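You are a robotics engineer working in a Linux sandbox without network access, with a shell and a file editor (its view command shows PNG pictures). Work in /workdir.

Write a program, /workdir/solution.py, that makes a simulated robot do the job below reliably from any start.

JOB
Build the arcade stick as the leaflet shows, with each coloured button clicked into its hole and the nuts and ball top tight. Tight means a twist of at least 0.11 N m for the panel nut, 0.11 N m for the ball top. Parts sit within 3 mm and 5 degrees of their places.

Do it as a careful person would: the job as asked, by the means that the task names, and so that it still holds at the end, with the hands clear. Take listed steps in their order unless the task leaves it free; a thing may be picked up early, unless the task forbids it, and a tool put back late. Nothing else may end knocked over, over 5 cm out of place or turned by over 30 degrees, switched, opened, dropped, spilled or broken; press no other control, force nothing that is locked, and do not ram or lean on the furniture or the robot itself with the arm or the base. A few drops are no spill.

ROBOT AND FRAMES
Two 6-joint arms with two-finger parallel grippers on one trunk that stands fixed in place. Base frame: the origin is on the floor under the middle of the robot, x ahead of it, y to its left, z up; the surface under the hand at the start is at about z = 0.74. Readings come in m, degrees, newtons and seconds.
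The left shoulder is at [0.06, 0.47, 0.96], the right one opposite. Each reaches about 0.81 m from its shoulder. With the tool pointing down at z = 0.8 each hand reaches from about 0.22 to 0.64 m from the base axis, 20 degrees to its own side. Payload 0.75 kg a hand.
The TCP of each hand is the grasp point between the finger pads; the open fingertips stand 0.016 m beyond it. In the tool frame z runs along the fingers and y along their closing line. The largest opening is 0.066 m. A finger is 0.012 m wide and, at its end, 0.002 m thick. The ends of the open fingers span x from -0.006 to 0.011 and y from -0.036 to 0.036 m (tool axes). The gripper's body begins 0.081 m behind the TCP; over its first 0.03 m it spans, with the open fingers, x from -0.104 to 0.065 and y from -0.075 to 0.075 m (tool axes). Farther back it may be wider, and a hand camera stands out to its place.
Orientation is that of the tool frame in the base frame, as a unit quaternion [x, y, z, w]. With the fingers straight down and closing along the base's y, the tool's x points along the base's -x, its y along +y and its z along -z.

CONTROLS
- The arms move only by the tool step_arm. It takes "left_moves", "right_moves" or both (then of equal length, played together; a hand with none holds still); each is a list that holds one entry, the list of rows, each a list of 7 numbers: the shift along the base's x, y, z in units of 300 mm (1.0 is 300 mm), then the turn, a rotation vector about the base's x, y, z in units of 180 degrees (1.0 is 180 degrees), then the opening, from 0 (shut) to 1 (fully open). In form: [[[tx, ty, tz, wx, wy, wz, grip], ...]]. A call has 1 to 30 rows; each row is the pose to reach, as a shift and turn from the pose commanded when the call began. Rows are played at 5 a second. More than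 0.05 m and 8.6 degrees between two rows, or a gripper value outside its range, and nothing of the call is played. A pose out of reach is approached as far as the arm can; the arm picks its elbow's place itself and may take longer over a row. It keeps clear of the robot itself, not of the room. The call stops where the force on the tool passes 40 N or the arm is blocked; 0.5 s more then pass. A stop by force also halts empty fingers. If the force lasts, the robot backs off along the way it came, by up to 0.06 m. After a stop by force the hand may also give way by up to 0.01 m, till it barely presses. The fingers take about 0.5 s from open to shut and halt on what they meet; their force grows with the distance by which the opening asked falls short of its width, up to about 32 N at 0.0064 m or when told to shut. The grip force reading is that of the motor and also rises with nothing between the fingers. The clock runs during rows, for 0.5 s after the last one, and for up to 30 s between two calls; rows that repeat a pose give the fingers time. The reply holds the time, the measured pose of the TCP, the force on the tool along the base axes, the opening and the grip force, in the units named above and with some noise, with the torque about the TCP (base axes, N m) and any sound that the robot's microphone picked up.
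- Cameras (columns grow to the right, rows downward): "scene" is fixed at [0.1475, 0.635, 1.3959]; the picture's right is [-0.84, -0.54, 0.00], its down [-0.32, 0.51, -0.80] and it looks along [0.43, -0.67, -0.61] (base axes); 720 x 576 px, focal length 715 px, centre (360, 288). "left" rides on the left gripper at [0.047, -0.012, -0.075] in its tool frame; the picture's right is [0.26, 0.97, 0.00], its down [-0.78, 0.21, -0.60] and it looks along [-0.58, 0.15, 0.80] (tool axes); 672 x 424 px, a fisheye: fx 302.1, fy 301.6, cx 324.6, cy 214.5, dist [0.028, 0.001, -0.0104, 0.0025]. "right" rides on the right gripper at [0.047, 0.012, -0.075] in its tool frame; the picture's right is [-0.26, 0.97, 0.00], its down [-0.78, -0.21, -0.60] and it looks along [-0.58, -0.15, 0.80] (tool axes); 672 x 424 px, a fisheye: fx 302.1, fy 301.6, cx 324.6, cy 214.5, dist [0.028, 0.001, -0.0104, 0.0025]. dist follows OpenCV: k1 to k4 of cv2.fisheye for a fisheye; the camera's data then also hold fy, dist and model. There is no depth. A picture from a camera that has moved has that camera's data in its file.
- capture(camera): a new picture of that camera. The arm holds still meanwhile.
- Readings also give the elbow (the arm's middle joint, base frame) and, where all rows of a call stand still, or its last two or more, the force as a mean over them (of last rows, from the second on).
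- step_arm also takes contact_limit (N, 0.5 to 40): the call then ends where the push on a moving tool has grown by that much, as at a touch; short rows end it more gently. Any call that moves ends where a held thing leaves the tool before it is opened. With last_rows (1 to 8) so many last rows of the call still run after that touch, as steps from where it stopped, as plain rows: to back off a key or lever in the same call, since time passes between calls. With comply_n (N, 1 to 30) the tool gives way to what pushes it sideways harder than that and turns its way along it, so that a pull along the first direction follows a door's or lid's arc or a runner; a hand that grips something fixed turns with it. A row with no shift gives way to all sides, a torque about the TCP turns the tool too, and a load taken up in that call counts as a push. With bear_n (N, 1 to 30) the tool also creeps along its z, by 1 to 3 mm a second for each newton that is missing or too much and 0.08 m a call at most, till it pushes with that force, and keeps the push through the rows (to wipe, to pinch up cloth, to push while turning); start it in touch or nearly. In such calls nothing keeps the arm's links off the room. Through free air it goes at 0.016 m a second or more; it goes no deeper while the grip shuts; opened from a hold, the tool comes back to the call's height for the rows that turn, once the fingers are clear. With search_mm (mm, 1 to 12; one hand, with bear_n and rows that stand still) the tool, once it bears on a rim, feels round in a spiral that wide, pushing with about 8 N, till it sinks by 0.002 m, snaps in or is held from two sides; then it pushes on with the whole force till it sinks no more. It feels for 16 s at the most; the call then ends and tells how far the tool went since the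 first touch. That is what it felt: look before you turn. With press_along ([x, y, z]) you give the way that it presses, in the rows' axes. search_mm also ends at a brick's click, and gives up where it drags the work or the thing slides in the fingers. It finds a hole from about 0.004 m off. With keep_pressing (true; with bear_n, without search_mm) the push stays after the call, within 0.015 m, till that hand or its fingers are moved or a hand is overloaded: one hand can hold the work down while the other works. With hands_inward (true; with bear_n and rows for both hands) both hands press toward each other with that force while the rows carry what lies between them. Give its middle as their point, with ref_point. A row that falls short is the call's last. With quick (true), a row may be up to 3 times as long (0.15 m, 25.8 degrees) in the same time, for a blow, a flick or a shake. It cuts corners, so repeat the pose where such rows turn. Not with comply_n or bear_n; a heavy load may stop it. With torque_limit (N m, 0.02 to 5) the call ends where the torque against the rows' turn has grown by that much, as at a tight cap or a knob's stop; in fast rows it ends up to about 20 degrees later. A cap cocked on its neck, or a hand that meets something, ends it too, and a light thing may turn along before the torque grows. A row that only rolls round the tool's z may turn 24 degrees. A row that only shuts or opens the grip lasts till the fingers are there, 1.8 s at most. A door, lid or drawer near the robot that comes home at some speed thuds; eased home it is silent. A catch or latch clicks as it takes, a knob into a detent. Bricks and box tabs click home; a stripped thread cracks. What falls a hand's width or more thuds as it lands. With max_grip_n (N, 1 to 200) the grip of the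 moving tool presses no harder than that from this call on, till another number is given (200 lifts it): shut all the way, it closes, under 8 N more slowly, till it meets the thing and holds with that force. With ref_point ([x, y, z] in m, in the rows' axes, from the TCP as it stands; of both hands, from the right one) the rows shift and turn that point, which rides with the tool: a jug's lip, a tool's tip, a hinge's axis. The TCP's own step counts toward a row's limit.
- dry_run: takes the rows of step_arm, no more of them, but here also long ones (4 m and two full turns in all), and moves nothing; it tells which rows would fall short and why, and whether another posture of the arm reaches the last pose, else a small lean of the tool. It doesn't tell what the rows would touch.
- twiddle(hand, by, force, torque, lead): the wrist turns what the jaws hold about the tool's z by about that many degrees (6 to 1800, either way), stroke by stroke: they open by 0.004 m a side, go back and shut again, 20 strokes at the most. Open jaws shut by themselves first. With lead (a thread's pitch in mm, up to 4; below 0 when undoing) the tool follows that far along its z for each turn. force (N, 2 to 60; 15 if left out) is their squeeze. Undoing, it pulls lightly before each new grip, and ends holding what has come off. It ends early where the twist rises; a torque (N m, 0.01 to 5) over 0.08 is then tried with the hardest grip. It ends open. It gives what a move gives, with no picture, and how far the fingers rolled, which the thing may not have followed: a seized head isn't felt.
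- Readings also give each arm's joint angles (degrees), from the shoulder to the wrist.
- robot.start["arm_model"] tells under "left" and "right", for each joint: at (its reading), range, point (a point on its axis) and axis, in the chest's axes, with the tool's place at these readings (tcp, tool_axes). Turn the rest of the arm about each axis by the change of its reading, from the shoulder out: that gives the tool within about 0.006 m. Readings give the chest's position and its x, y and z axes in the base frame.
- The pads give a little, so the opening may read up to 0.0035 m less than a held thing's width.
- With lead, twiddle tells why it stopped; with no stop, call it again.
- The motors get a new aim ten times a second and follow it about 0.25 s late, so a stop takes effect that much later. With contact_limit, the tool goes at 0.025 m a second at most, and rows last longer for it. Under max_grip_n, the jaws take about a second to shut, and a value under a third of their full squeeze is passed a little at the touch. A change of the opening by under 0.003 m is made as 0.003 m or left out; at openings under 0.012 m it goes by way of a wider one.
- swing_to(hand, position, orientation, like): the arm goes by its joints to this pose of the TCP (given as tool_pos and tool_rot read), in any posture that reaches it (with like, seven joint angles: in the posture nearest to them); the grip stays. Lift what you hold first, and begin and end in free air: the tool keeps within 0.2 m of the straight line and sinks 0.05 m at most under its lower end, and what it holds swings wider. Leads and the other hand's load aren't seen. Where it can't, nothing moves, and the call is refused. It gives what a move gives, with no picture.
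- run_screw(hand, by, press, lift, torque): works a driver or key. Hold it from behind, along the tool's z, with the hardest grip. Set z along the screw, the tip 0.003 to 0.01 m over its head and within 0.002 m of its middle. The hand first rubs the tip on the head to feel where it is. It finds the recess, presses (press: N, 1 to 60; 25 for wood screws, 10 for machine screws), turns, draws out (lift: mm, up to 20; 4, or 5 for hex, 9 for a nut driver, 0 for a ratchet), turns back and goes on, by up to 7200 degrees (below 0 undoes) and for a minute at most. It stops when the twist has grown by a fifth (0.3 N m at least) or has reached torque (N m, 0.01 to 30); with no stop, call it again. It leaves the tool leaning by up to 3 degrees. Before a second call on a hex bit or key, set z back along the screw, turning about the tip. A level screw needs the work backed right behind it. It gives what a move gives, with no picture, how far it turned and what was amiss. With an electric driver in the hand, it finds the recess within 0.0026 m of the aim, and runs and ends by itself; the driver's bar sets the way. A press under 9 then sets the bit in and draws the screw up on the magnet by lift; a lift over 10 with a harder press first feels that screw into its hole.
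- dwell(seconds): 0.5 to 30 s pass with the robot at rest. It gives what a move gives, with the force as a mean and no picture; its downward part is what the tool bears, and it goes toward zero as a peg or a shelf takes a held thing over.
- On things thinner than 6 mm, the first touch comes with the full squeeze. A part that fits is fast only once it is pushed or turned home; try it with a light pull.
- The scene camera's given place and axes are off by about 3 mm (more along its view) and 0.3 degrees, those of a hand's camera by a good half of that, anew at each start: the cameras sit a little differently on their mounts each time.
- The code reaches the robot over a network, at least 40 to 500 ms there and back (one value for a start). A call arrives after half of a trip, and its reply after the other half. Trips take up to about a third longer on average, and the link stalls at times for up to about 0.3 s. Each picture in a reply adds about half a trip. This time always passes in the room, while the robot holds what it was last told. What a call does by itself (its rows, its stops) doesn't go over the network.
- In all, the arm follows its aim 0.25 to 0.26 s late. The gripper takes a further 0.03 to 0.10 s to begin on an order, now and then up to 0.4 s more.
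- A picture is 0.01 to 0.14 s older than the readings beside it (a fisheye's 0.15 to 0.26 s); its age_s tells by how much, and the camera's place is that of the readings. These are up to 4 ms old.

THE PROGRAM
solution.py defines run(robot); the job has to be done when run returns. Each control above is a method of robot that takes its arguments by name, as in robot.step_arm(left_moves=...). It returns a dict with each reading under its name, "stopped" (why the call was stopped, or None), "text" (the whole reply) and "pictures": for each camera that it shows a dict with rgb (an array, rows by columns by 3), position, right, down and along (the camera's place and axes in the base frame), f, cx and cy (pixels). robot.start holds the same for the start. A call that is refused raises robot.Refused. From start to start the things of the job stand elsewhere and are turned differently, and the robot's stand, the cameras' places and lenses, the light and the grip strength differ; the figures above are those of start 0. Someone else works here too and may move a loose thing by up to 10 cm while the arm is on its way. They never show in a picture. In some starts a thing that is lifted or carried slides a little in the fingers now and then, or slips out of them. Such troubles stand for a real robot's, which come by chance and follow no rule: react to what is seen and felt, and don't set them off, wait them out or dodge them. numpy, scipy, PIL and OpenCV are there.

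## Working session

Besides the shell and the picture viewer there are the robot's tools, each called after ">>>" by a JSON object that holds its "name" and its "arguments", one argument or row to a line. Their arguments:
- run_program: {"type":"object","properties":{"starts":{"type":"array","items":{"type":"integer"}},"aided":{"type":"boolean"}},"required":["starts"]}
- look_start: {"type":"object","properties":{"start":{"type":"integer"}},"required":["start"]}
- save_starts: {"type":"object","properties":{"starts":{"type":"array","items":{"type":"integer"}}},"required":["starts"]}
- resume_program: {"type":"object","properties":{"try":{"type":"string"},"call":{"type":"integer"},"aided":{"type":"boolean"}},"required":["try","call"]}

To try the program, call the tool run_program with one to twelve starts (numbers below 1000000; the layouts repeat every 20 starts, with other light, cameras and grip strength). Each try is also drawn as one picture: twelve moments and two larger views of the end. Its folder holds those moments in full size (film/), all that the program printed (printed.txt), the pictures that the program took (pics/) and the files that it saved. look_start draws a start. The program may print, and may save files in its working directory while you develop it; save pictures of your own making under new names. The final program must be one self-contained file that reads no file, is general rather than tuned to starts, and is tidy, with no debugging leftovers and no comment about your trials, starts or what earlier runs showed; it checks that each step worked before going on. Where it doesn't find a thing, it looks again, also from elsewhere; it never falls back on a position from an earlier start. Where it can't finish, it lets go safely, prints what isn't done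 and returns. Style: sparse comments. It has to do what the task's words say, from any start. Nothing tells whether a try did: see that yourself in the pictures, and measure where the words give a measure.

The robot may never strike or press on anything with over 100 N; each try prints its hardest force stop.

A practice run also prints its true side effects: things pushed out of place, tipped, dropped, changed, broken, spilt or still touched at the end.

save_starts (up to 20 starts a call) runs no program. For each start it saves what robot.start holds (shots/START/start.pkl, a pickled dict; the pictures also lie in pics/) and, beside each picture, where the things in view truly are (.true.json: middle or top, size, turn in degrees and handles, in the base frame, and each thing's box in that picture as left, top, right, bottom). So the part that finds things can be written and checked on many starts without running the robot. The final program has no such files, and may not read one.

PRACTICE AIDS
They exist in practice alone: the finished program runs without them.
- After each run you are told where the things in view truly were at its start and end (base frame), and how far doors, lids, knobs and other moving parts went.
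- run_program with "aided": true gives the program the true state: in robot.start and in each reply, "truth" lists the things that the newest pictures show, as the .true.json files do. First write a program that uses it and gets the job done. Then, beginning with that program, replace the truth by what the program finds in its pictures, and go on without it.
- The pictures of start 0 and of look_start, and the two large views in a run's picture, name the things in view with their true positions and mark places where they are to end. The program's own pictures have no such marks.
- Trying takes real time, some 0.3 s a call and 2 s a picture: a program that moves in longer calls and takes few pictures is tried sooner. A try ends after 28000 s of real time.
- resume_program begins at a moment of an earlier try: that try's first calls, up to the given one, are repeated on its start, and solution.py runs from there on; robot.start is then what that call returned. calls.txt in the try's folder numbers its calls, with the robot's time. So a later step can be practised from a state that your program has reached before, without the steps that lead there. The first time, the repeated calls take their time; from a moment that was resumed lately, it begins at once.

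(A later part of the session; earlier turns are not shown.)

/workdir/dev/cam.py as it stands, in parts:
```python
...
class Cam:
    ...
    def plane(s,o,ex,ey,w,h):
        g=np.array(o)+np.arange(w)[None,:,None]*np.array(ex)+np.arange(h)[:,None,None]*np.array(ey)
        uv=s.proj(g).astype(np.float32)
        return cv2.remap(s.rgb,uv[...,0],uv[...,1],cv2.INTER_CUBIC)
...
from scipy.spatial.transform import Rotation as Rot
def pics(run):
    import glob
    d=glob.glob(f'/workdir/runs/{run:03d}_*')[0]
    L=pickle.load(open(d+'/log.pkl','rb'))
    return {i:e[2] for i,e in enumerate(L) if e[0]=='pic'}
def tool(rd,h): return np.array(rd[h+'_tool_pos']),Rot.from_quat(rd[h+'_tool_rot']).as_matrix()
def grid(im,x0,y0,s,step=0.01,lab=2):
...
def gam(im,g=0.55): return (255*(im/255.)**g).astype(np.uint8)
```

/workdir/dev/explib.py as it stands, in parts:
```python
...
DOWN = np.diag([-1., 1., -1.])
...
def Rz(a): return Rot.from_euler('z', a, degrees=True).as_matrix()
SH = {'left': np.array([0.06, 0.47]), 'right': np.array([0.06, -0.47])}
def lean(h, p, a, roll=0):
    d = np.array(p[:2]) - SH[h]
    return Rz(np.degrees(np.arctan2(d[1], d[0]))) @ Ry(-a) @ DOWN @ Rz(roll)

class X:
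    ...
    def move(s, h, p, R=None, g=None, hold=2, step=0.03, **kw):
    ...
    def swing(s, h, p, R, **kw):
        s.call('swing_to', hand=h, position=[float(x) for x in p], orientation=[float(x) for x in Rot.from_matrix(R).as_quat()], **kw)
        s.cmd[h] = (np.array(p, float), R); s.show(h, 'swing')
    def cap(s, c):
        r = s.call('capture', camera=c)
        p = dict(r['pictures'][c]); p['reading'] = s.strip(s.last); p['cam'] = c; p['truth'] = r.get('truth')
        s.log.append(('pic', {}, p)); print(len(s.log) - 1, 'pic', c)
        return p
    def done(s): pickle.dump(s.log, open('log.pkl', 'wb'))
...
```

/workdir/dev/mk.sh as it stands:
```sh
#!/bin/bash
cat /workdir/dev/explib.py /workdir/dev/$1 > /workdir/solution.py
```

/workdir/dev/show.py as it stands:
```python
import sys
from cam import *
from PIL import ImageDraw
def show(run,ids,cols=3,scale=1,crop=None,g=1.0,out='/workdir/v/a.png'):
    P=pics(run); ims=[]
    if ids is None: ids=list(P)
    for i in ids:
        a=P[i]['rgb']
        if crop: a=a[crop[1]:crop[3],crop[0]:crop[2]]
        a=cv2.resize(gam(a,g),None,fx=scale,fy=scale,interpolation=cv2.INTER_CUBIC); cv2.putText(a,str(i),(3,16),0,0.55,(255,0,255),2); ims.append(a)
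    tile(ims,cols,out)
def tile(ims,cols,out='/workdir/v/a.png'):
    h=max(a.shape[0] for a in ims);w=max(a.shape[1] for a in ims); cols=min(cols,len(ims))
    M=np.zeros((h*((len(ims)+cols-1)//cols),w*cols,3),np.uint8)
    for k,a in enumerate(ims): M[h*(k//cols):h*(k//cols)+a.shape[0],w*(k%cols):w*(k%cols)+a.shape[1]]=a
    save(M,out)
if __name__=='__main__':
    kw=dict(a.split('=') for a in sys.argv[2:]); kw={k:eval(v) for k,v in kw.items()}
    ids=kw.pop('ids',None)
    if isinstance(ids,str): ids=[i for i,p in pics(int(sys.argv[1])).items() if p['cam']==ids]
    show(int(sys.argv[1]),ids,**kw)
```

View /workdir/v/a.png

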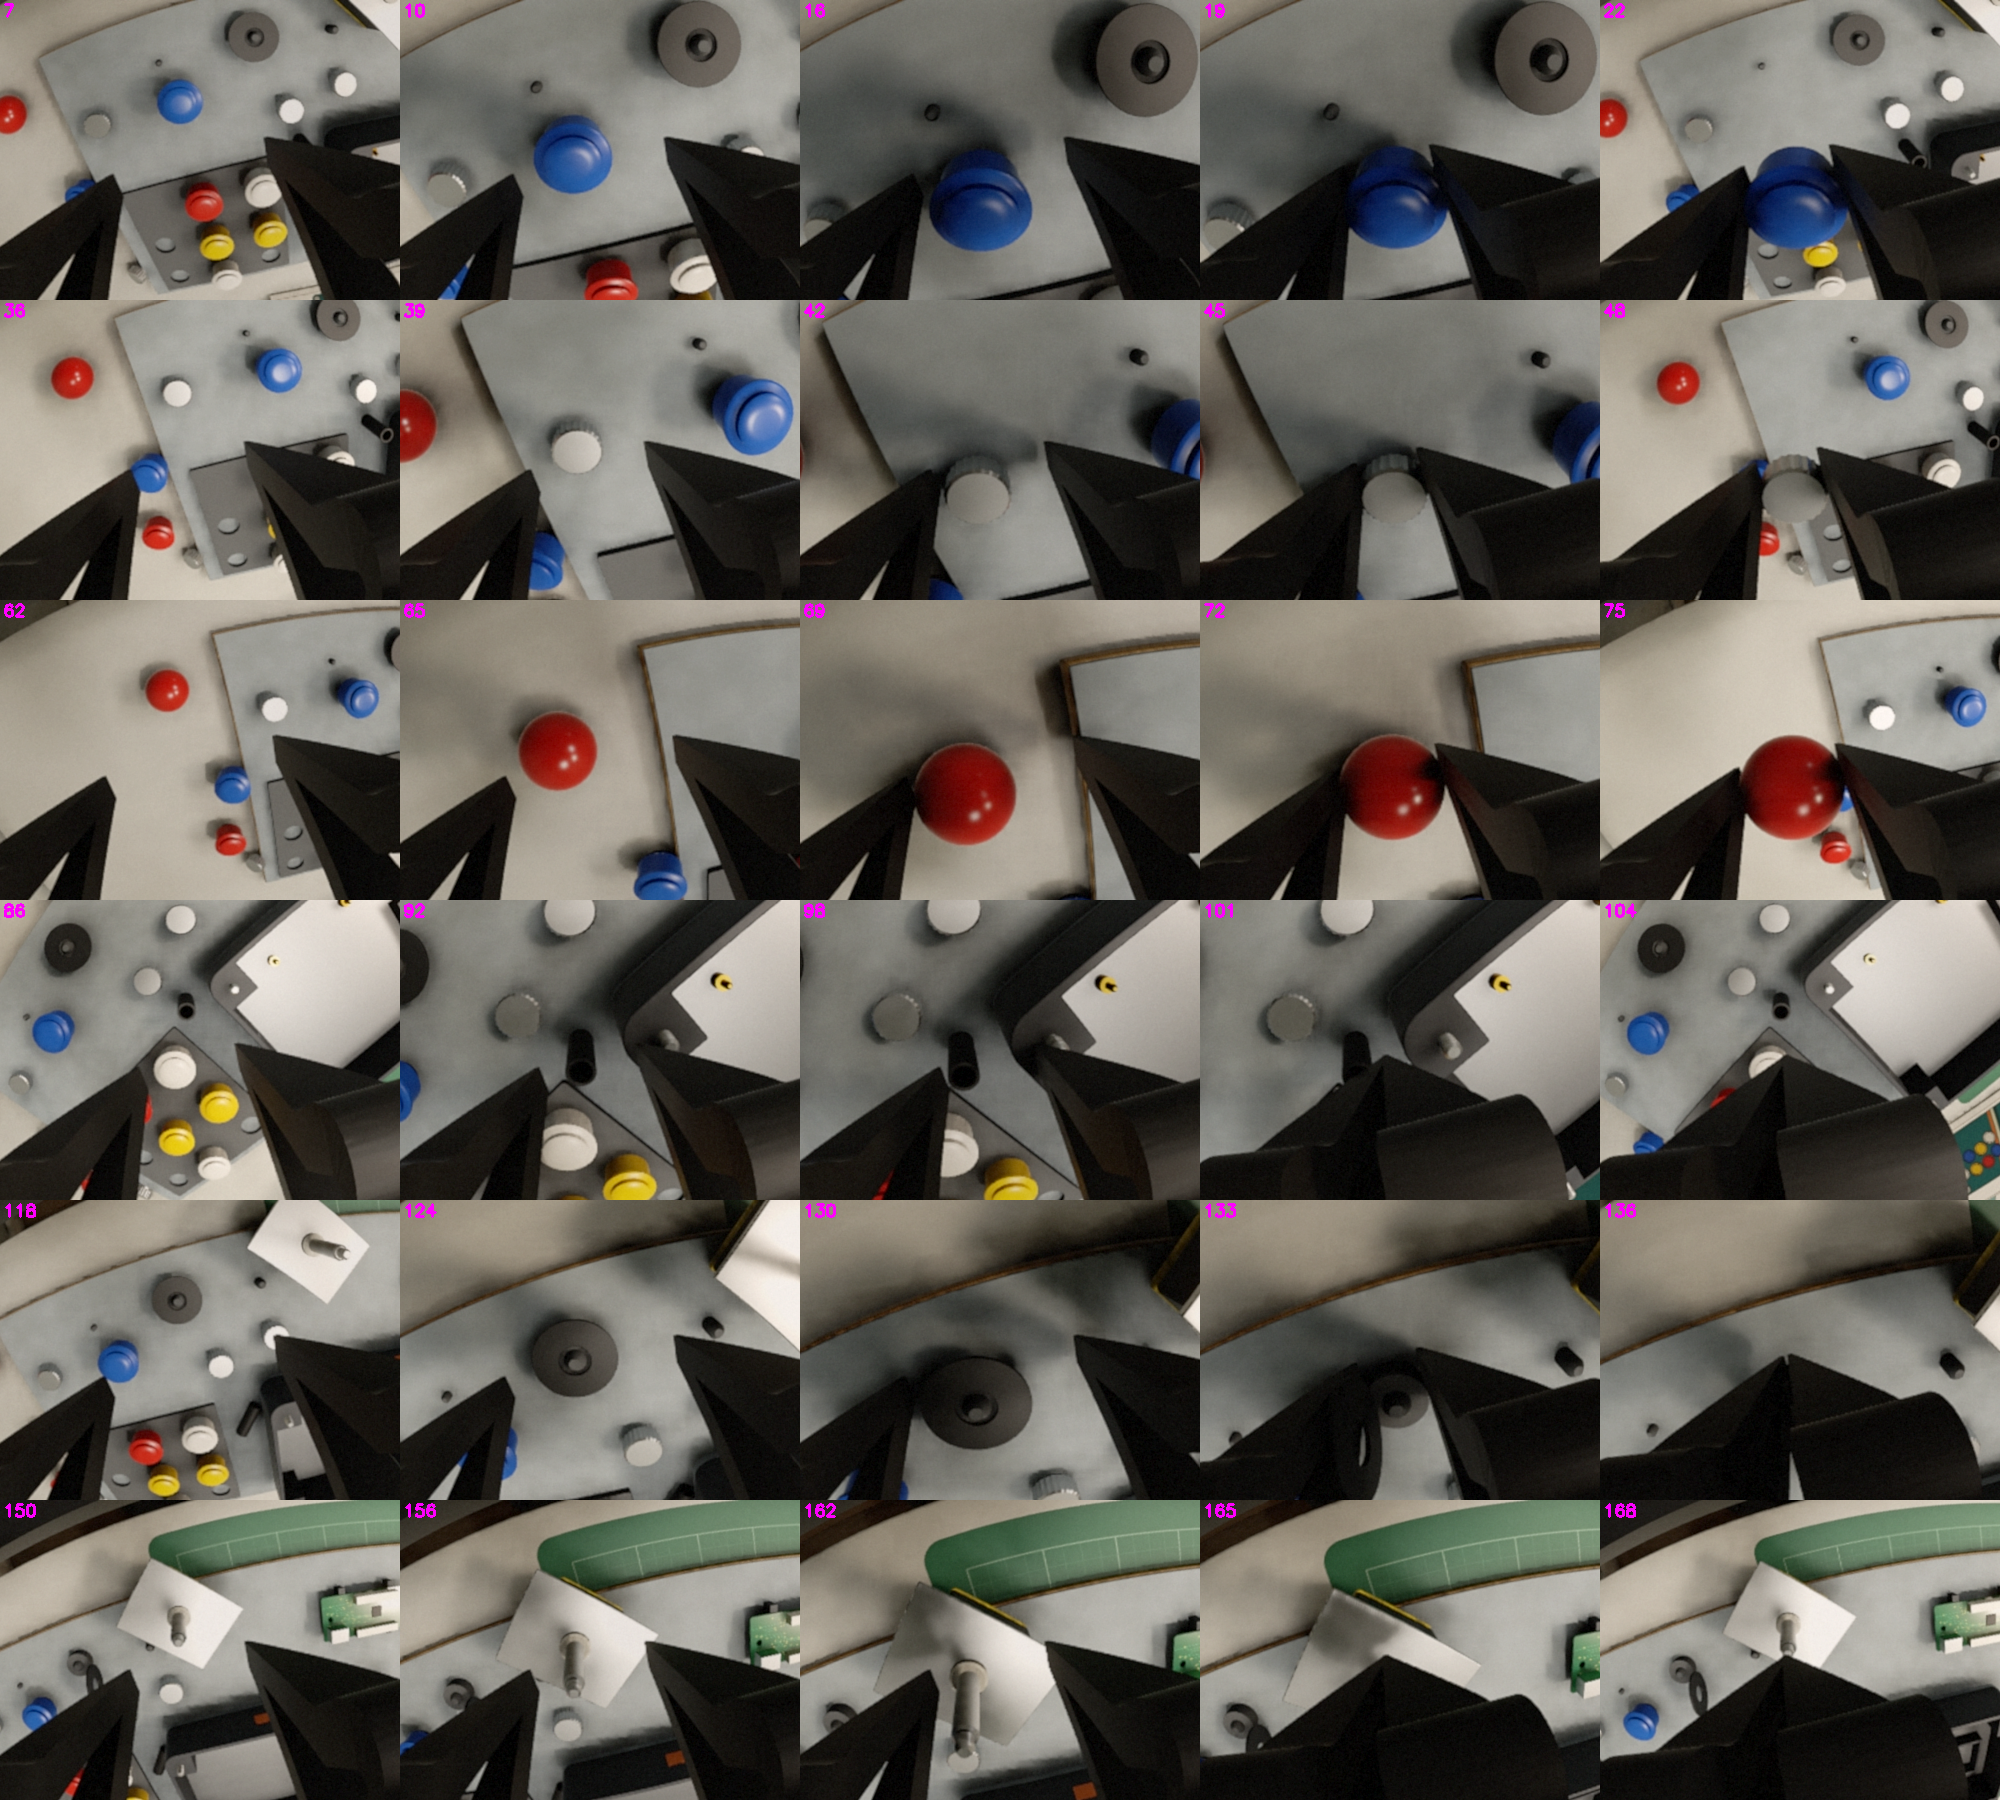

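```bash
cd /workdir/dev; cat > t1.py <<'E'
from show import *
P=pics(5); ims=[]
for i in (25,51,78):
    c=Cam(P[i]); p,R=tool(P[i]['reading'],'right'); s=0.0001
    ex=R[:,1]; 
    im=c.plane(p-0.03*ex-0.025*R[:,2],ex*s,R[:,2]*s,600,600)
    ims.append(grid(gam(im,0.7),-0.03,-0.025,s,0.005))
for i,cr in ((19,(260,120,400,260)),(45,(260,120,400,260)),(162,(200,130,360,290))):
    ims.append(cv2.resize(gam(P[i]['rgb'],0.7)[cr[1]:cr[3],cr[0]:cr[2]],(600,600),interpolation=cv2.INTER_CUBIC))
tile(ims,3)
E
python3 t1.py
```

```text
(no output)
```

View /workdir/v/a.png

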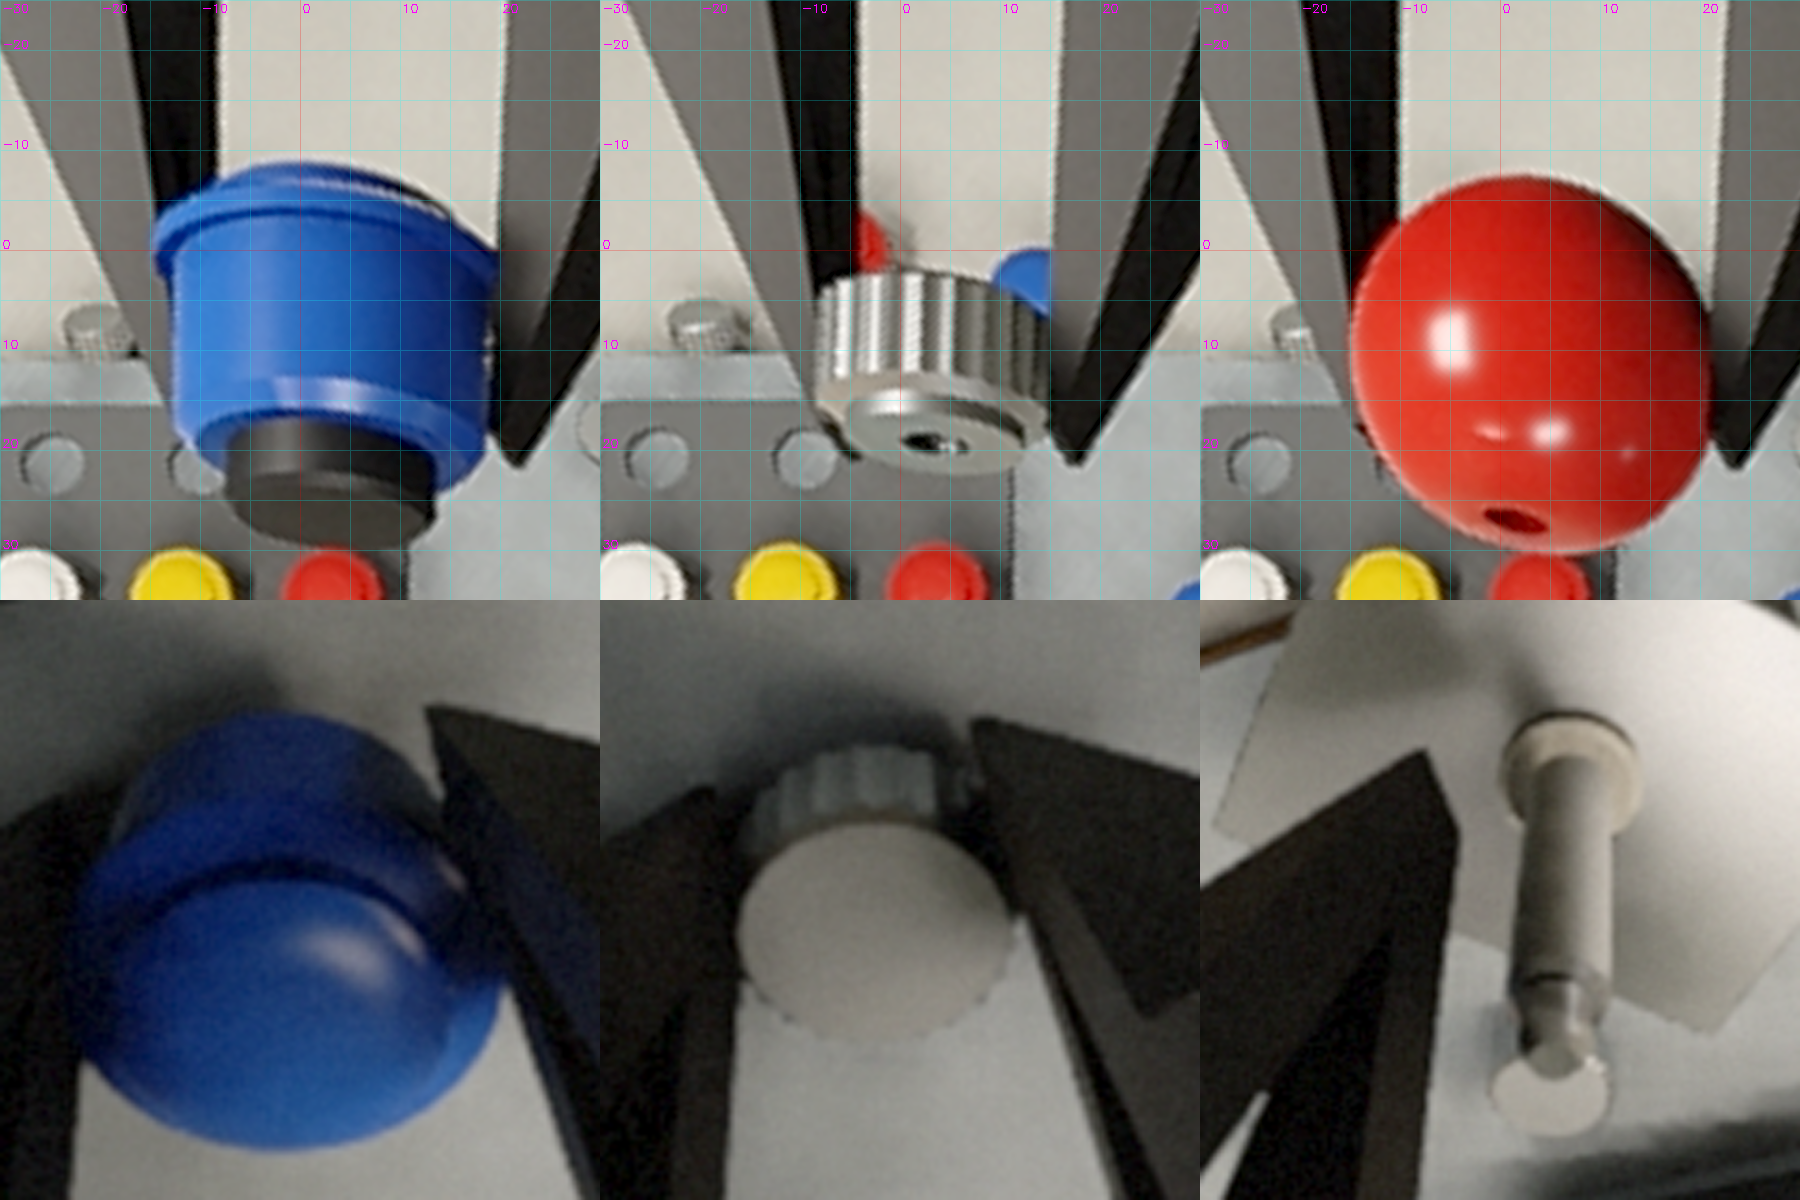

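```bash
cd /workdir; cat > dev/e4.py <<'E'

def run(robot):
    x = X(robot)
    rng = np.random.default_rng(int(abs(robot.start['right_tool_pos'][0]) * 1e4))
    try:
        b = [t for t in robot.start['truth'] if t['name'] == 'top panel'][0]['centre']
        b = np.array(b[:2]) - [0.115, 0.148]
        x.swing('left', [0.2, 0.40, 1.05], DOWN)
        x.swing('right', [0.2, -0.40, 1.05], DOWN)
        x.cap('scene')
        for h in ('left', 'right'):
            n = 0
            while n < 28:
                lo, hi = ((-0.10, 0.20) if h == 'left' else (-0.36, -0.04))
                p = np.r_[b + [rng.uniform(-0.02, 0.2), rng.uniform(lo, hi)], rng.uniform(0.86, 0.93)]
                a = rng.uniform(0, 40); roll = rng.choice([0, 0, 0, 150, -150, 60, -60]) + rng.uniform(-15, 15)
                if abs(roll) > 30: p[2] += 0.02; a *= 0.8
                R = lean(h, p, a, roll)
                if np.linalg.norm(p - 0.2 * R[:, 2] - np.r_[SH[h], 0.96]) > 0.595: continue
                if p[0] > b[0] + 0.17: p[2] = max(p[2], 0.88)
                try:
                    x.swing(h, p + [0, 0, 0.05], R)
                except robot.Refused: continue
                x.move(h, p, R, g=rng.choice([1, 0.6, 0.45, 0.3]), hold=3)
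                x.cap(h)
                if n % 4 == 0:
                    d = rng.normal(size=3); d *= 0.015 / np.linalg.norm(d); d[2] = abs(d[2])
                    x.move(h, p + d, Rz(rng.uniform(-8, 8)) @ R, hold=3); x.cap(h)
                    x.move(h, p, R, hold=3); x.cap(h)
                x.move(h, p + [0, 0, 0.05], hold=0)
                n += 1
            x.swing(h, [0.2, SH[h][1] * 0.85, 1.05], DOWN)
    finally:
        x.done()
E
dev/mk.sh e4.py
```

```text
(no output)
```

>>> {"name": "run_program", "arguments": {
  "starts": [7,2,13],
  "aided": true
}}

```text
start 7: the program ran to its end; ended at 342 s after 285 calls; force stops 0; side effects: none; picture: runs/006_start7/film.png
truly, at the start (base frame, m): encoder board middle [0.3, 0.08, 0.766], turned -90.0 degrees; joystick unit middle [0.259, -0.077, 0.794], turned -45.0 degrees; top panel middle [0.415, 0.228, 0.765], turned 0.0 degrees; shaft sleeve middle [0.38, -0.149, 0.768], turned 173.0 degrees; dust washer middle [0.283, -0.175, 0.761], turned -90.0 degrees; panel nut middle [0.347, -0.156, 0.756], turned -90.0 degrees; panel nut middle [0.498, -0.347, 0.752], turned 23.0 degrees; panel nut middle [0.333, -0.106, 0.756], turned -118.0 degrees; panel nut middle [0.316, -0.31, 0.756], turned -53.0 degrees; blue arcade button middle [0.377, -0.353, 0.757], turned -4.0 degrees; red arcade button middle [0.409, -0.246, 0.765], turned -90.0 degrees; yellow arcade button middle [0.461, -0.246, 0.765], turned -90.0 degrees; white arcade button middle [0.513, -0.246, 0.765], turned -90.0 degrees; white arcade button middle [0.409, -0.192, 0.765], turned -90.0 degrees; yellow arcade button middle [0.461, -0.192, 0.765], turned -90.0 degrees; blue arcade button middle [0.315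, -0.24, 0.765], turned -125.0 degrees
truly, at the end (base frame, m): encoder board middle [0.3, 0.08, 0.766], turned -90.0 degrees; joystick unit middle [0.259, -0.077, 0.794], turned -45.0 degrees; top panel middle [0.415, 0.228, 0.765], turned 0.0 degrees; shaft sleeve middle [0.38, -0.149, 0.768], turned 173.0 degrees; dust washer middle [0.283, -0.175, 0.761], turned -90.0 degrees; panel nut middle [0.347, -0.156, 0.756], turned -90.0 degrees; panel nut middle [0.498, -0.347, 0.752], turned 23.0 degrees; panel nut middle [0.333, -0.106, 0.756], turned -118.0 degrees; panel nut middle [0.316, -0.31, 0.756], turned -53.0 degrees; blue arcade button middle [0.377, -0.353, 0.757], turned -4.0 degrees; red arcade button middle [0.409, -0.246, 0.765], turned -90.0 degrees; yellow arcade button middle [0.461, -0.246, 0.765], turned -90.0 degrees; white arcade button middle [0.513, -0.246, 0.765], turned -90.0 degrees; white arcade button middle [0.409, -0.192, 0.765], turned -90.0 degrees; yellow arcade button middle [0.461, -0.192, 0.765], turned -90.0 degrees; blue arcade button middle [0.315, -0.24, 0.765], turned -125.0 degrees
1
335  right t 310.0 p [4.657e-01 6.000e-04 9.042e-01] err [-1.1 -2.4 -8.4] [-0.7  0.7 -0. ] F [2.05, 2.52, 1.52] w 0.03 0.0
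337 pic right
338  right t 311.2 p [ 4.654e-01 -3.000e-04  9.455e-01] err [ -1.4  -3.3 -17.1] [-1.4  1.3  0. ] F [-4.8, -5.1, -1.6] w 0.03 0.1
339 swing right t 312.9 p [0.2835 0.0284 0.9159] err [ -1.3  -0.8 -21. ] [-1.9  0.9  0.5] F [4.1, 10.2, -0.2] w 0.03 0.0
340  right t 314.5 p [0.283  0.0274 0.8836] err [-1.8 -1.8 -3.3] [-0.6  0.3  0.1] F [0.6, 1.56, 1.52] w 0.02 0.1
342 pic right
343  right t 315.8 p [0.2818 0.0239 0.9118] err [ -3.   -5.3 -25.1] [-2.6  1.2  0. ] F [0.8, 0.6, -2.9] w 0.02 0.1
344 swing right t 317.4 p [ 0.4549 -0.2644  0.9789] err [  1.1  -0.4 -12.8] [-0.7  1.6 -0.3] F [6.9, 3.0, 0.6] w 0.02 0.1
345  right t 319.0 p [ 0.4519 -0.2659  0.9406] err [-1.9 -1.9 -1.1] [-0.2  0.3 -0.2] F [0.84, 0.15, 1.76] w 0.02 0.0
347 pic right
348  right t 320.7 p [ 0.449  -0.2722  0.9401] err [ -3.4  -0.3 -14.3] [-0.9  1.7  0.4] F [3.07, 1.9, -1.39] w 0.02 0.1
350 pic right
351  right t 322.3 p [ 0.4512 -0.2657  0.9378] err [-2.6 -1.7 -3.9] [-0.5  0.6 -0.4] F [-1.55, -0.7, 0.85] w 0.02 0.0
353 pic right
354  right t 323.6 p [ 0.4515 -0.2655  0.9737] err [ -2.3  -1.5 -18. ] [-1.2  2.  -0.4] F [0.6, -0.1, -3.4] w 0.02 0.0
355 swing right t 325.2 p [ 0.3876 -0.1637  0.9422] err [ -1.   -0.6 -13.2] [-1.4  1.5  0.3] F [4.9, 4.1, 0.6] w 0.02 0.1
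356  right t 326.9 p [ 0.3873 -0.1644  0.9036] err [-1.3 -1.3 -1.8] [-0.4  0.3 -0.3] F [0.48, 0.45, 1.89] w 0.04 0.1
358 pic right
359  right t 328.1 p [ 0.3852 -0.1663  0.9379] err [ -3.4  -3.2 -17.5] [-1.7  1.7 -0.3] F [-0.1, -0.4, -3.1] w 0.04 0.1
360 swing right t 331.0 p [ 0.3714 -0.1563  0.9808] err [  2.   -0.5 -12. ] [-1.1  1.1 -0.3] F [3.2, 3.6, 0.4] w 0.04 0.1
361  right t 332.7 p [ 0.3694 -0.1573  0.9416] err [-0.  -1.5 -1.2] [-0.3  0.4 -0.2] F [0.8, 0.51, 1.8] w 0.04 0.0
363 pic right
364  right t 333.9 p [ 0.3682 -0.1585  0.9761] err [ -1.2  -2.7 -16.7] [-1.7  1.7 -0.2] F [0.6, -1.3, -2.4] w 0.04 0.1
365 swing right t 336.8 p [ 0.4501 -0.1358  0.9239] err [-4.4 -2.1 -8.4] [-1.   1.   0.6] F [-5.5, -4.6, -0.6] w 0.04 0.0
366  right t 338.4 p [ 0.4527 -0.1332  0.879 ] err [-1.8  0.5 -3.3] [-0.6  0.5  0.5] F [0.94, 0.66, 1.61] w 0.04 0.0
368 pic right
369  right t 339.6 p [ 0.4494 -0.1371  0.911 ] err [ -5.1  -3.4 -21.3] [-1.8  2.1  0.4] F [-1.0, 0.2, -2.6] w 0.04 0.1
370 swing right t 341.8 p [ 0.2012 -0.3988  1.0492] err [ 1.2  0.7 -0.8] [0.  0.  0.6] F [1.9, 0.5, 0.8] w 0.04 0.0

start 2: the program ran to its end; ended at 426 s after 285 calls; force stops 0; side effects: none; picture: runs/006_start2/film.png
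truly, at the start (base frame, m): encoder board middle [0.35, 0.08, 0.766], turned -90.0 degrees; joystick unit middle [0.306, -0.05, 0.794], turned 67.0 degrees; top panel middle [0.465, 0.228, 0.765], turned 0.0 degrees; shaft sleeve middle [0.504, -0.152, 0.768], turned -178.0 degrees; dust washer middle [0.333, -0.175, 0.761], turned -90.0 degrees; panel nut middle [0.385, -0.175, 0.756], turned 0.0 degrees; panel nut middle [0.397, -0.241, 0.756], turned -33.0 degrees; panel nut middle [0.439, -0.336, 0.756], turned -9.0 degrees; panel nut middle [0.394, -0.303, 0.756], turned -156.0 degrees; blue arcade button middle [0.554, -0.368, 0.755], turned -128.0 degrees; red arcade button middle [0.497, -0.358, 0.755], turned -70.0 degrees; yellow arcade button middle [0.511, -0.246, 0.765], turned -90.0 degrees; white arcade button middle [0.563, -0.246, 0.765], turned -90.0 degrees; white arcade button middle [0.459, -0.192, 0.765], turned -90.0 degrees; yellow arcade button middle [0.511, -0.192, 0.765], turned -90.0 degrees; blue arcade button middle [0.563, -0.192, 0.765], turned -90.0 degrees
truly, at the end (base frame, m): encoder board middle [0.35, 0.08, 0.766], turned -90.0 degrees; joystick unit middle [0.306, -0.05, 0.794], turned 67.0 degrees; top panel middle [0.465, 0.228, 0.765], turned 0.0 degrees; shaft sleeve middle [0.504, -0.152, 0.768], turned -178.0 degrees; dust washer middle [0.333, -0.175, 0.761], turned -90.0 degrees; panel nut middle [0.385, -0.175, 0.756], turned 0.0 degrees; panel nut middle [0.397, -0.241, 0.756], turned -33.0 degrees; panel nut middle [0.439, -0.336, 0.756], turned -9.0 degrees; panel nut middle [0.394, -0.303, 0.756], turned -156.0 degrees; blue arcade button middle [0.554, -0.368, 0.755], turned -128.0 degrees; red arcade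 button middle [0.497, -0.358, 0.755], turned -70.0 degrees; yellow arcade button middle [0.511, -0.246, 0.765], turned -90.0 degrees; white arcade button middle [0.563, -0.246, 0.765], turned -90.0 degrees; white arcade button middle [0.459, -0.192, 0.765], turned -90.0 degrees; yellow arcade button middle [0.511, -0.192, 0.765], turned -90.0 degrees; blue arcade button middle [0.563, -0.192, 0.765], turned -90.0 degrees
0.04 0.0
335  right t 389.1 p [ 0.3885 -0.1234  0.9113] err [-1.  -1.4 -2.9] [-0.2  0.3 -0.3] F [0.77, 0.26, 1.72] w 0.03 0.1
337 pic right
338  right t 391.1 p [ 0.3862 -0.1252  0.9454] err [ -3.3  -3.2 -18.8] [-1.5  1.5 -0.2] F [1.2, 0.3, -3.0] w 0.03 0.1
339 swing right t 392.9 p [0.3885 0.0068 0.9209] err [-2.2 -2.5 -9.3] [-1.1  0.8 -0.5] F [-4.3, -5.4, 0.0] w 0.03 0.1
340  right t 394.8 p [0.3894 0.0079 0.8752] err [-1.3 -1.4 -5. ] [-0.8  0.5 -0.3] F [-0.12, 0.48, 1.44] w 0.03 0.1
342 pic right
343  right t 396.7 p [0.3871 0.005  0.902 ] err [ -3.6  -4.3 -28.2] [-2.4  1.8 -0.2] F [0.1, 2.0, -3.0] w 0.03 0.0
344 swing right t 398.4 p [ 0.4158 -0.1676  0.9359] err [ -0.7  -0.9 -14.9] [-1.5  1.6  0.1] F [4.6, 3.9, -1.4] w 0.03 0.1
345  right t 400.3 p [ 0.4156 -0.1676  0.8979] err [-0.9 -0.9 -2.9] [-0.5  0.5  0.1] F [0.33, 0.07, 1.65] w 0.03 0.1
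347 pic right
348  right t 402.7 p [ 0.4131 -0.1819  0.8927] err [ -1.7  -1.7 -14.5] [-1.2  1.2 -0.2] F [4.11, 3.61, -1.1] w 0.03 0.1
350 pic right
351  right t 404.9 p [ 0.4133 -0.17    0.8938] err [-3.2 -3.3 -7. ] [-0.7  0.9  0.1] F [-3.39, -2.95, 0.06] w 0.03 0.0
353 pic right
354  right t 406.7 p [ 0.4129 -0.17    0.9318] err [ -3.6  -3.3 -19. ] [-1.5  1.9 -0.2] F [0.9, 0.3, -2.6] w 0.03 0.1
355 swing right t 408.2 p [ 0.4905 -0.0275  0.9043] err [ -4.4  -3.7 -11.5] [-1.1  1.4 -0.2] F [-3.7, -3.4, -0.2] w 0.03 0.1
356  right t 410.1 p [ 0.4935 -0.0257  0.8595] err [-1.4 -1.9 -6.3] [-0.7  0.5 -0.2] F [0.48, 0.52, 1.6] w 0.066 0.0
358 pic right
359  right t 411.9 p [ 0.4913 -0.0274  0.8864] err [ -3.6  -3.6 -29.4] [-2.3  2.1 -0.2] F [0.3, 0.3, -2.5] w 0.066 0.2
360 swing right t 413.4 p [ 0.4826 -0.1691  0.9111] err [  0.5  -1.9 -17.6] [-1.   1.3 -0.5] F [5.1, 4.1, -1.7] w 0.066 0.1
361  right t 415.3 p [ 0.4805 -0.1691  0.8741] err [-1.6 -1.9 -4.6] [-0.5  0.5 -0.2] F [-0.09, -0.05, 1.59] w 0.02 0.1
363 pic right
364  right t 417.2 p [ 0.4778 -0.1704  0.9069] err [ -4.3  -3.2 -21.8] [-1.4  2.  -0.1] F [1.8, 0.9, -3.0] w 0.02 0.1
365 swing right t 418.9 p [ 0.4716 -0.1132  0.9462] err [-2.2 -2.1 -8.2] [-0.7  0.6  0.1] F [-6.0, -4.6, -0.8] w 0.02 0.2
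366  right t 420.8 p [ 0.4729 -0.1124  0.9008] err [-0.9 -1.3 -3.6] [-0.4  0.3 -0. ] F [0.57, 0.43, 1.58] w 0.02 0.2
368 pic right
369  right t 422.7 p [ 0.4721 -0.1129  0.9325] err [ -1.7  -1.8 -21.9] [-1.5  1.6  0. ] F [-0.4, 0.0, -1.7] w 0.02 0.0
370 swing right t 425.3 p [ 0.2008 -0.3986  1.0488] err [ 0.8  0.9 -1.2] [-0.1  0.3  0.5] F [2.6, 2.6, 0.8] w 0.02 0.0

start 13: the program ran to its end; ended at 450 s after 286 calls; force stops 0; side effects: none; picture: runs/006_start13/film.png
truly, at the start (base frame, m): encoder board middle [0.4, 0.08, 0.766], turned -90.0 degrees; joystick unit middle [0.315, -0.005, 0.784], turned 3.0 degrees; top panel middle [0.515, 0.228, 0.765], turned 0.0 degrees; shaft sleeve middle [0.499, -0.149, 0.768], turned -143.0 degrees; dust washer middle [0.383, -0.175, 0.761], turned -90.0 degrees; panel nut middle [0.428, -0.109, 0.756], turned 63.0 degrees; panel nut middle [0.457, -0.235, 0.756], turned 89.0 degrees; panel nut middle [0.617, -0.385, 0.746], turned 133.0 degrees; panel nut middle [0.417, -0.309, 0.756], turned -135.0 degrees; blue arcade button middle [0.613, -0.3, 0.765], turned -90.0 degrees; red arcade button middle [0.473, -0.361, 0.755], turned 165.0 degrees; yellow arcade button middle [0.532, -0.382, 0.755], turned -50.0 degrees; white arcade button middle [0.444, -0.161, 0.765], turned 94.0 degrees; white arcade button middle [0.509, -0.192, 0.765], turned -90.0 degrees; yellow arcade button middle [0.561, -0.192, 0.765], turned -90.0 degrees; blue arcade button middle [0.613, -0.192, 0.765], turned -90.0 degrees
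truly, at the end (base frame, m): encoder board middle [0.4, 0.08, 0.766], turned -90.0 degrees; joystick unit middle [0.315, -0.005, 0.784], turned 3.0 degrees; top panel middle [0.515, 0.228, 0.765], turned 0.0 degrees; shaft sleeve middle [0.499, -0.149, 0.768], turned -143.0 degrees; dust washer middle [0.383, -0.175, 0.761], turned -90.0 degrees; panel nut middle [0.428, -0.109, 0.756], turned 63.0 degrees; panel nut middle [0.457, -0.235, 0.756], turned 89.0 degrees; panel nut middle [0.617, -0.385, 0.746], turned 133.0 degrees; panel nut middle [0.417, -0.309, 0.756], turned -135.0 degrees; blue arcade button middle [0.613, -0.3, 0.765], turned -90.0 degrees; red arcade button middle [0.473, -0.361, 0.755], turned 165.0 degrees; yellow arcade button middle [0.532, -0.382, 0.755], turned -50.0 degrees; white arcade button middle [0.444, -0.161, 0.765], turned 94.0 degrees; white arcade button middle [0.509, -0.192, 0.765], turned -90.0 degrees; yellow arcade button middle [0.561, -0.192, 0.765], turned -90.0 degrees; blue arcade button middle [0.613, -0.192, 0.765], turned -90.0 degrees
7 -0.1799  0.9116] err [-1.5 -0.6 -4.5] [-0.4  0.7  0.1] F [0.2, -0.03, 1.5] w 0.066 0.0
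337 pic right
338  right t 409.5 p [ 0.524  -0.1812  0.9512] err [ -3.2  -1.9 -14.9] [-0.8  1.5 -0. ] F [-4.5, -3.5, -2.5] w 0.066 0.0
339 swing right t 412.1 p [ 0.5189 -0.2012  0.9283] err [ -2.    0.7 -19.9] [-1.2  1.9  0.6] F [7.4, 4.7, 0.0] w 0.066 0.0
340  right t 414.1 p [ 0.519  -0.2016  0.8944] err [-1.9  0.3 -3.8] [-0.3  0.6  0.2] F [0.65, 0.34, 1.87] w 0.0299 0.0
342 pic right
343  right t 416.1 p [ 0.516  -0.2037  0.9246] err [ -4.9  -1.8 -23.6] [-1.4  2.3  0.1] F [1.1, 0.3, -2.2] w 0.0299 0.1
344 swing right t 420.0 p [ 0.5909 -0.2578  0.9607] err [-2.6 -0.1 -9. ] [-0.4  1.2 -0.1] F [-2.3, -0.7, 0.5] w 0.0299 0.2
345  right t 421.9 p [ 0.5924 -0.2576  0.9141] err [-1.1  0.1 -5.6] [-0.4  0.7 -0.1] F [0.35, 0.41, 1.39] w 0.066 0.0
347 pic right
348  right t 424.4 p [ 0.5776 -0.2651  0.8996] err [ -1.8  -2.6 -21.6] [-0.8  2.2 -0.3] F [7.87, 2.89, -0.84] w 0.066 0.1
350 pic right
351  right t 426.8 p [ 0.5892 -0.2583  0.9103] err [-4.3 -0.6 -9.4] [-0.4  1.2 -0.2] F [-6.29, -2.45, -0.55] w 0.066 0.0
353 pic right
354  right t 428.8 p [ 0.5904 -0.258   0.9511] err [ -3.1  -0.3 -18.6] [-0.7  2.  -0.2] F [-2.3, -1.5, -1.4] w 0.066 0.0
355 swing right t 431.9 p [ 0.41   -0.0688  0.9285] err [ 0.4 -1.4 -5.7] [-0.5  0.4  0.1] F [-1.6, -2.8, 0.4] w 0.066 0.1
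356  right t 433.9 p [ 0.4093 -0.0693  0.8801] err [-0.3 -1.9 -4.1] [-0.7  0.2  0. ] F [0.83, 0.46, 1.59] w 0.0299 0.0
358 pic right
359  right t 435.8 p [ 0.4067 -0.0714  0.9094] err [ -2.9  -4.  -24.8] [-2.   1.8  0. ] F [0.2, 0.7, -2.8] w 0.0299 0.0
360 swing right t 437.5 p [ 0.5575 -0.2711  0.9162] err [ -1.1  -3.2 -19.2] [-0.9  2.2 -0.1] F [6.6, 2.4, -0.5] w 0.0299 0.0
361  right t 439.5 p [ 0.5571 -0.2703  0.8821] err [-1.5 -2.4 -3.3] [-0.2  0.4 -0.2] F [0.92, -0.04, 1.6] w 0.0198 0.1
363 pic right
364  right t 441.5 p [ 0.5544 -0.27    0.9124] err [ -4.2  -2.1 -23. ] [-1.   2.2 -0.2] F [0.3, -0.3, -2.6] w 0.0198 0.1
365 swing right t 443.0 p [ 0.4897 -0.1604  0.8948] err [ -3.   -0.5 -18.4] [-1.7  1.7  0.6] F [4.8, 4.6, -1.3] w 0.0198 0.2
366  right t 445.0 p [ 0.4905 -0.1599  0.8594] err [-2.2 -0.  -3.8] [-0.5  0.7  0.3] F [0.27, 0.23, 1.45] w 0.0198 0.1
368 pic right
369  right t 447.0 p [ 0.4873 -0.1625  0.8907] err [ -5.4  -2.6 -22.5] [-1.7  2.2  0.3] F [0.7, 1.0, -3.1] w 0.0198 0.1
370 swing right t 449.4 p [ 0.2016 -0.3982  1.0485] err [ 1.6  1.3 -1.5] [-0.2  0.5  0.3] F [2.5, 1.7, 2.1] w 0.0198 0.0
```

```bash
cd /workdir; ls runs; du -sh runs; df -h . | tail -1
```

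```text
002_start0
003_start7
004_start0
005_start7
006_start13
006_start2
006_start7
425M	runs
/dev/vda        252G  1.9G   80G   3% /
```

```bash
cd /workdir/dev; sed -i 's/def pics(run):/def pics(run,st="*"):/; s/{run:03d}_\*/{run:03d}_start{st}/' cam.py; cat > t1.py <<'E'
from show import *
ims=[]
P=pics(6,7)
ids=[i for i in P if P[i]['cam']!='scene'][::7]
for i in ids:
    a=P[i]['rgb'].copy(); cv2.putText(a,str(i),(3,16),0,0.55,(255,0,255),2); ims.append(a)
tile(ims,3)
E
python3 t1.py
```

```text
(no output)
```

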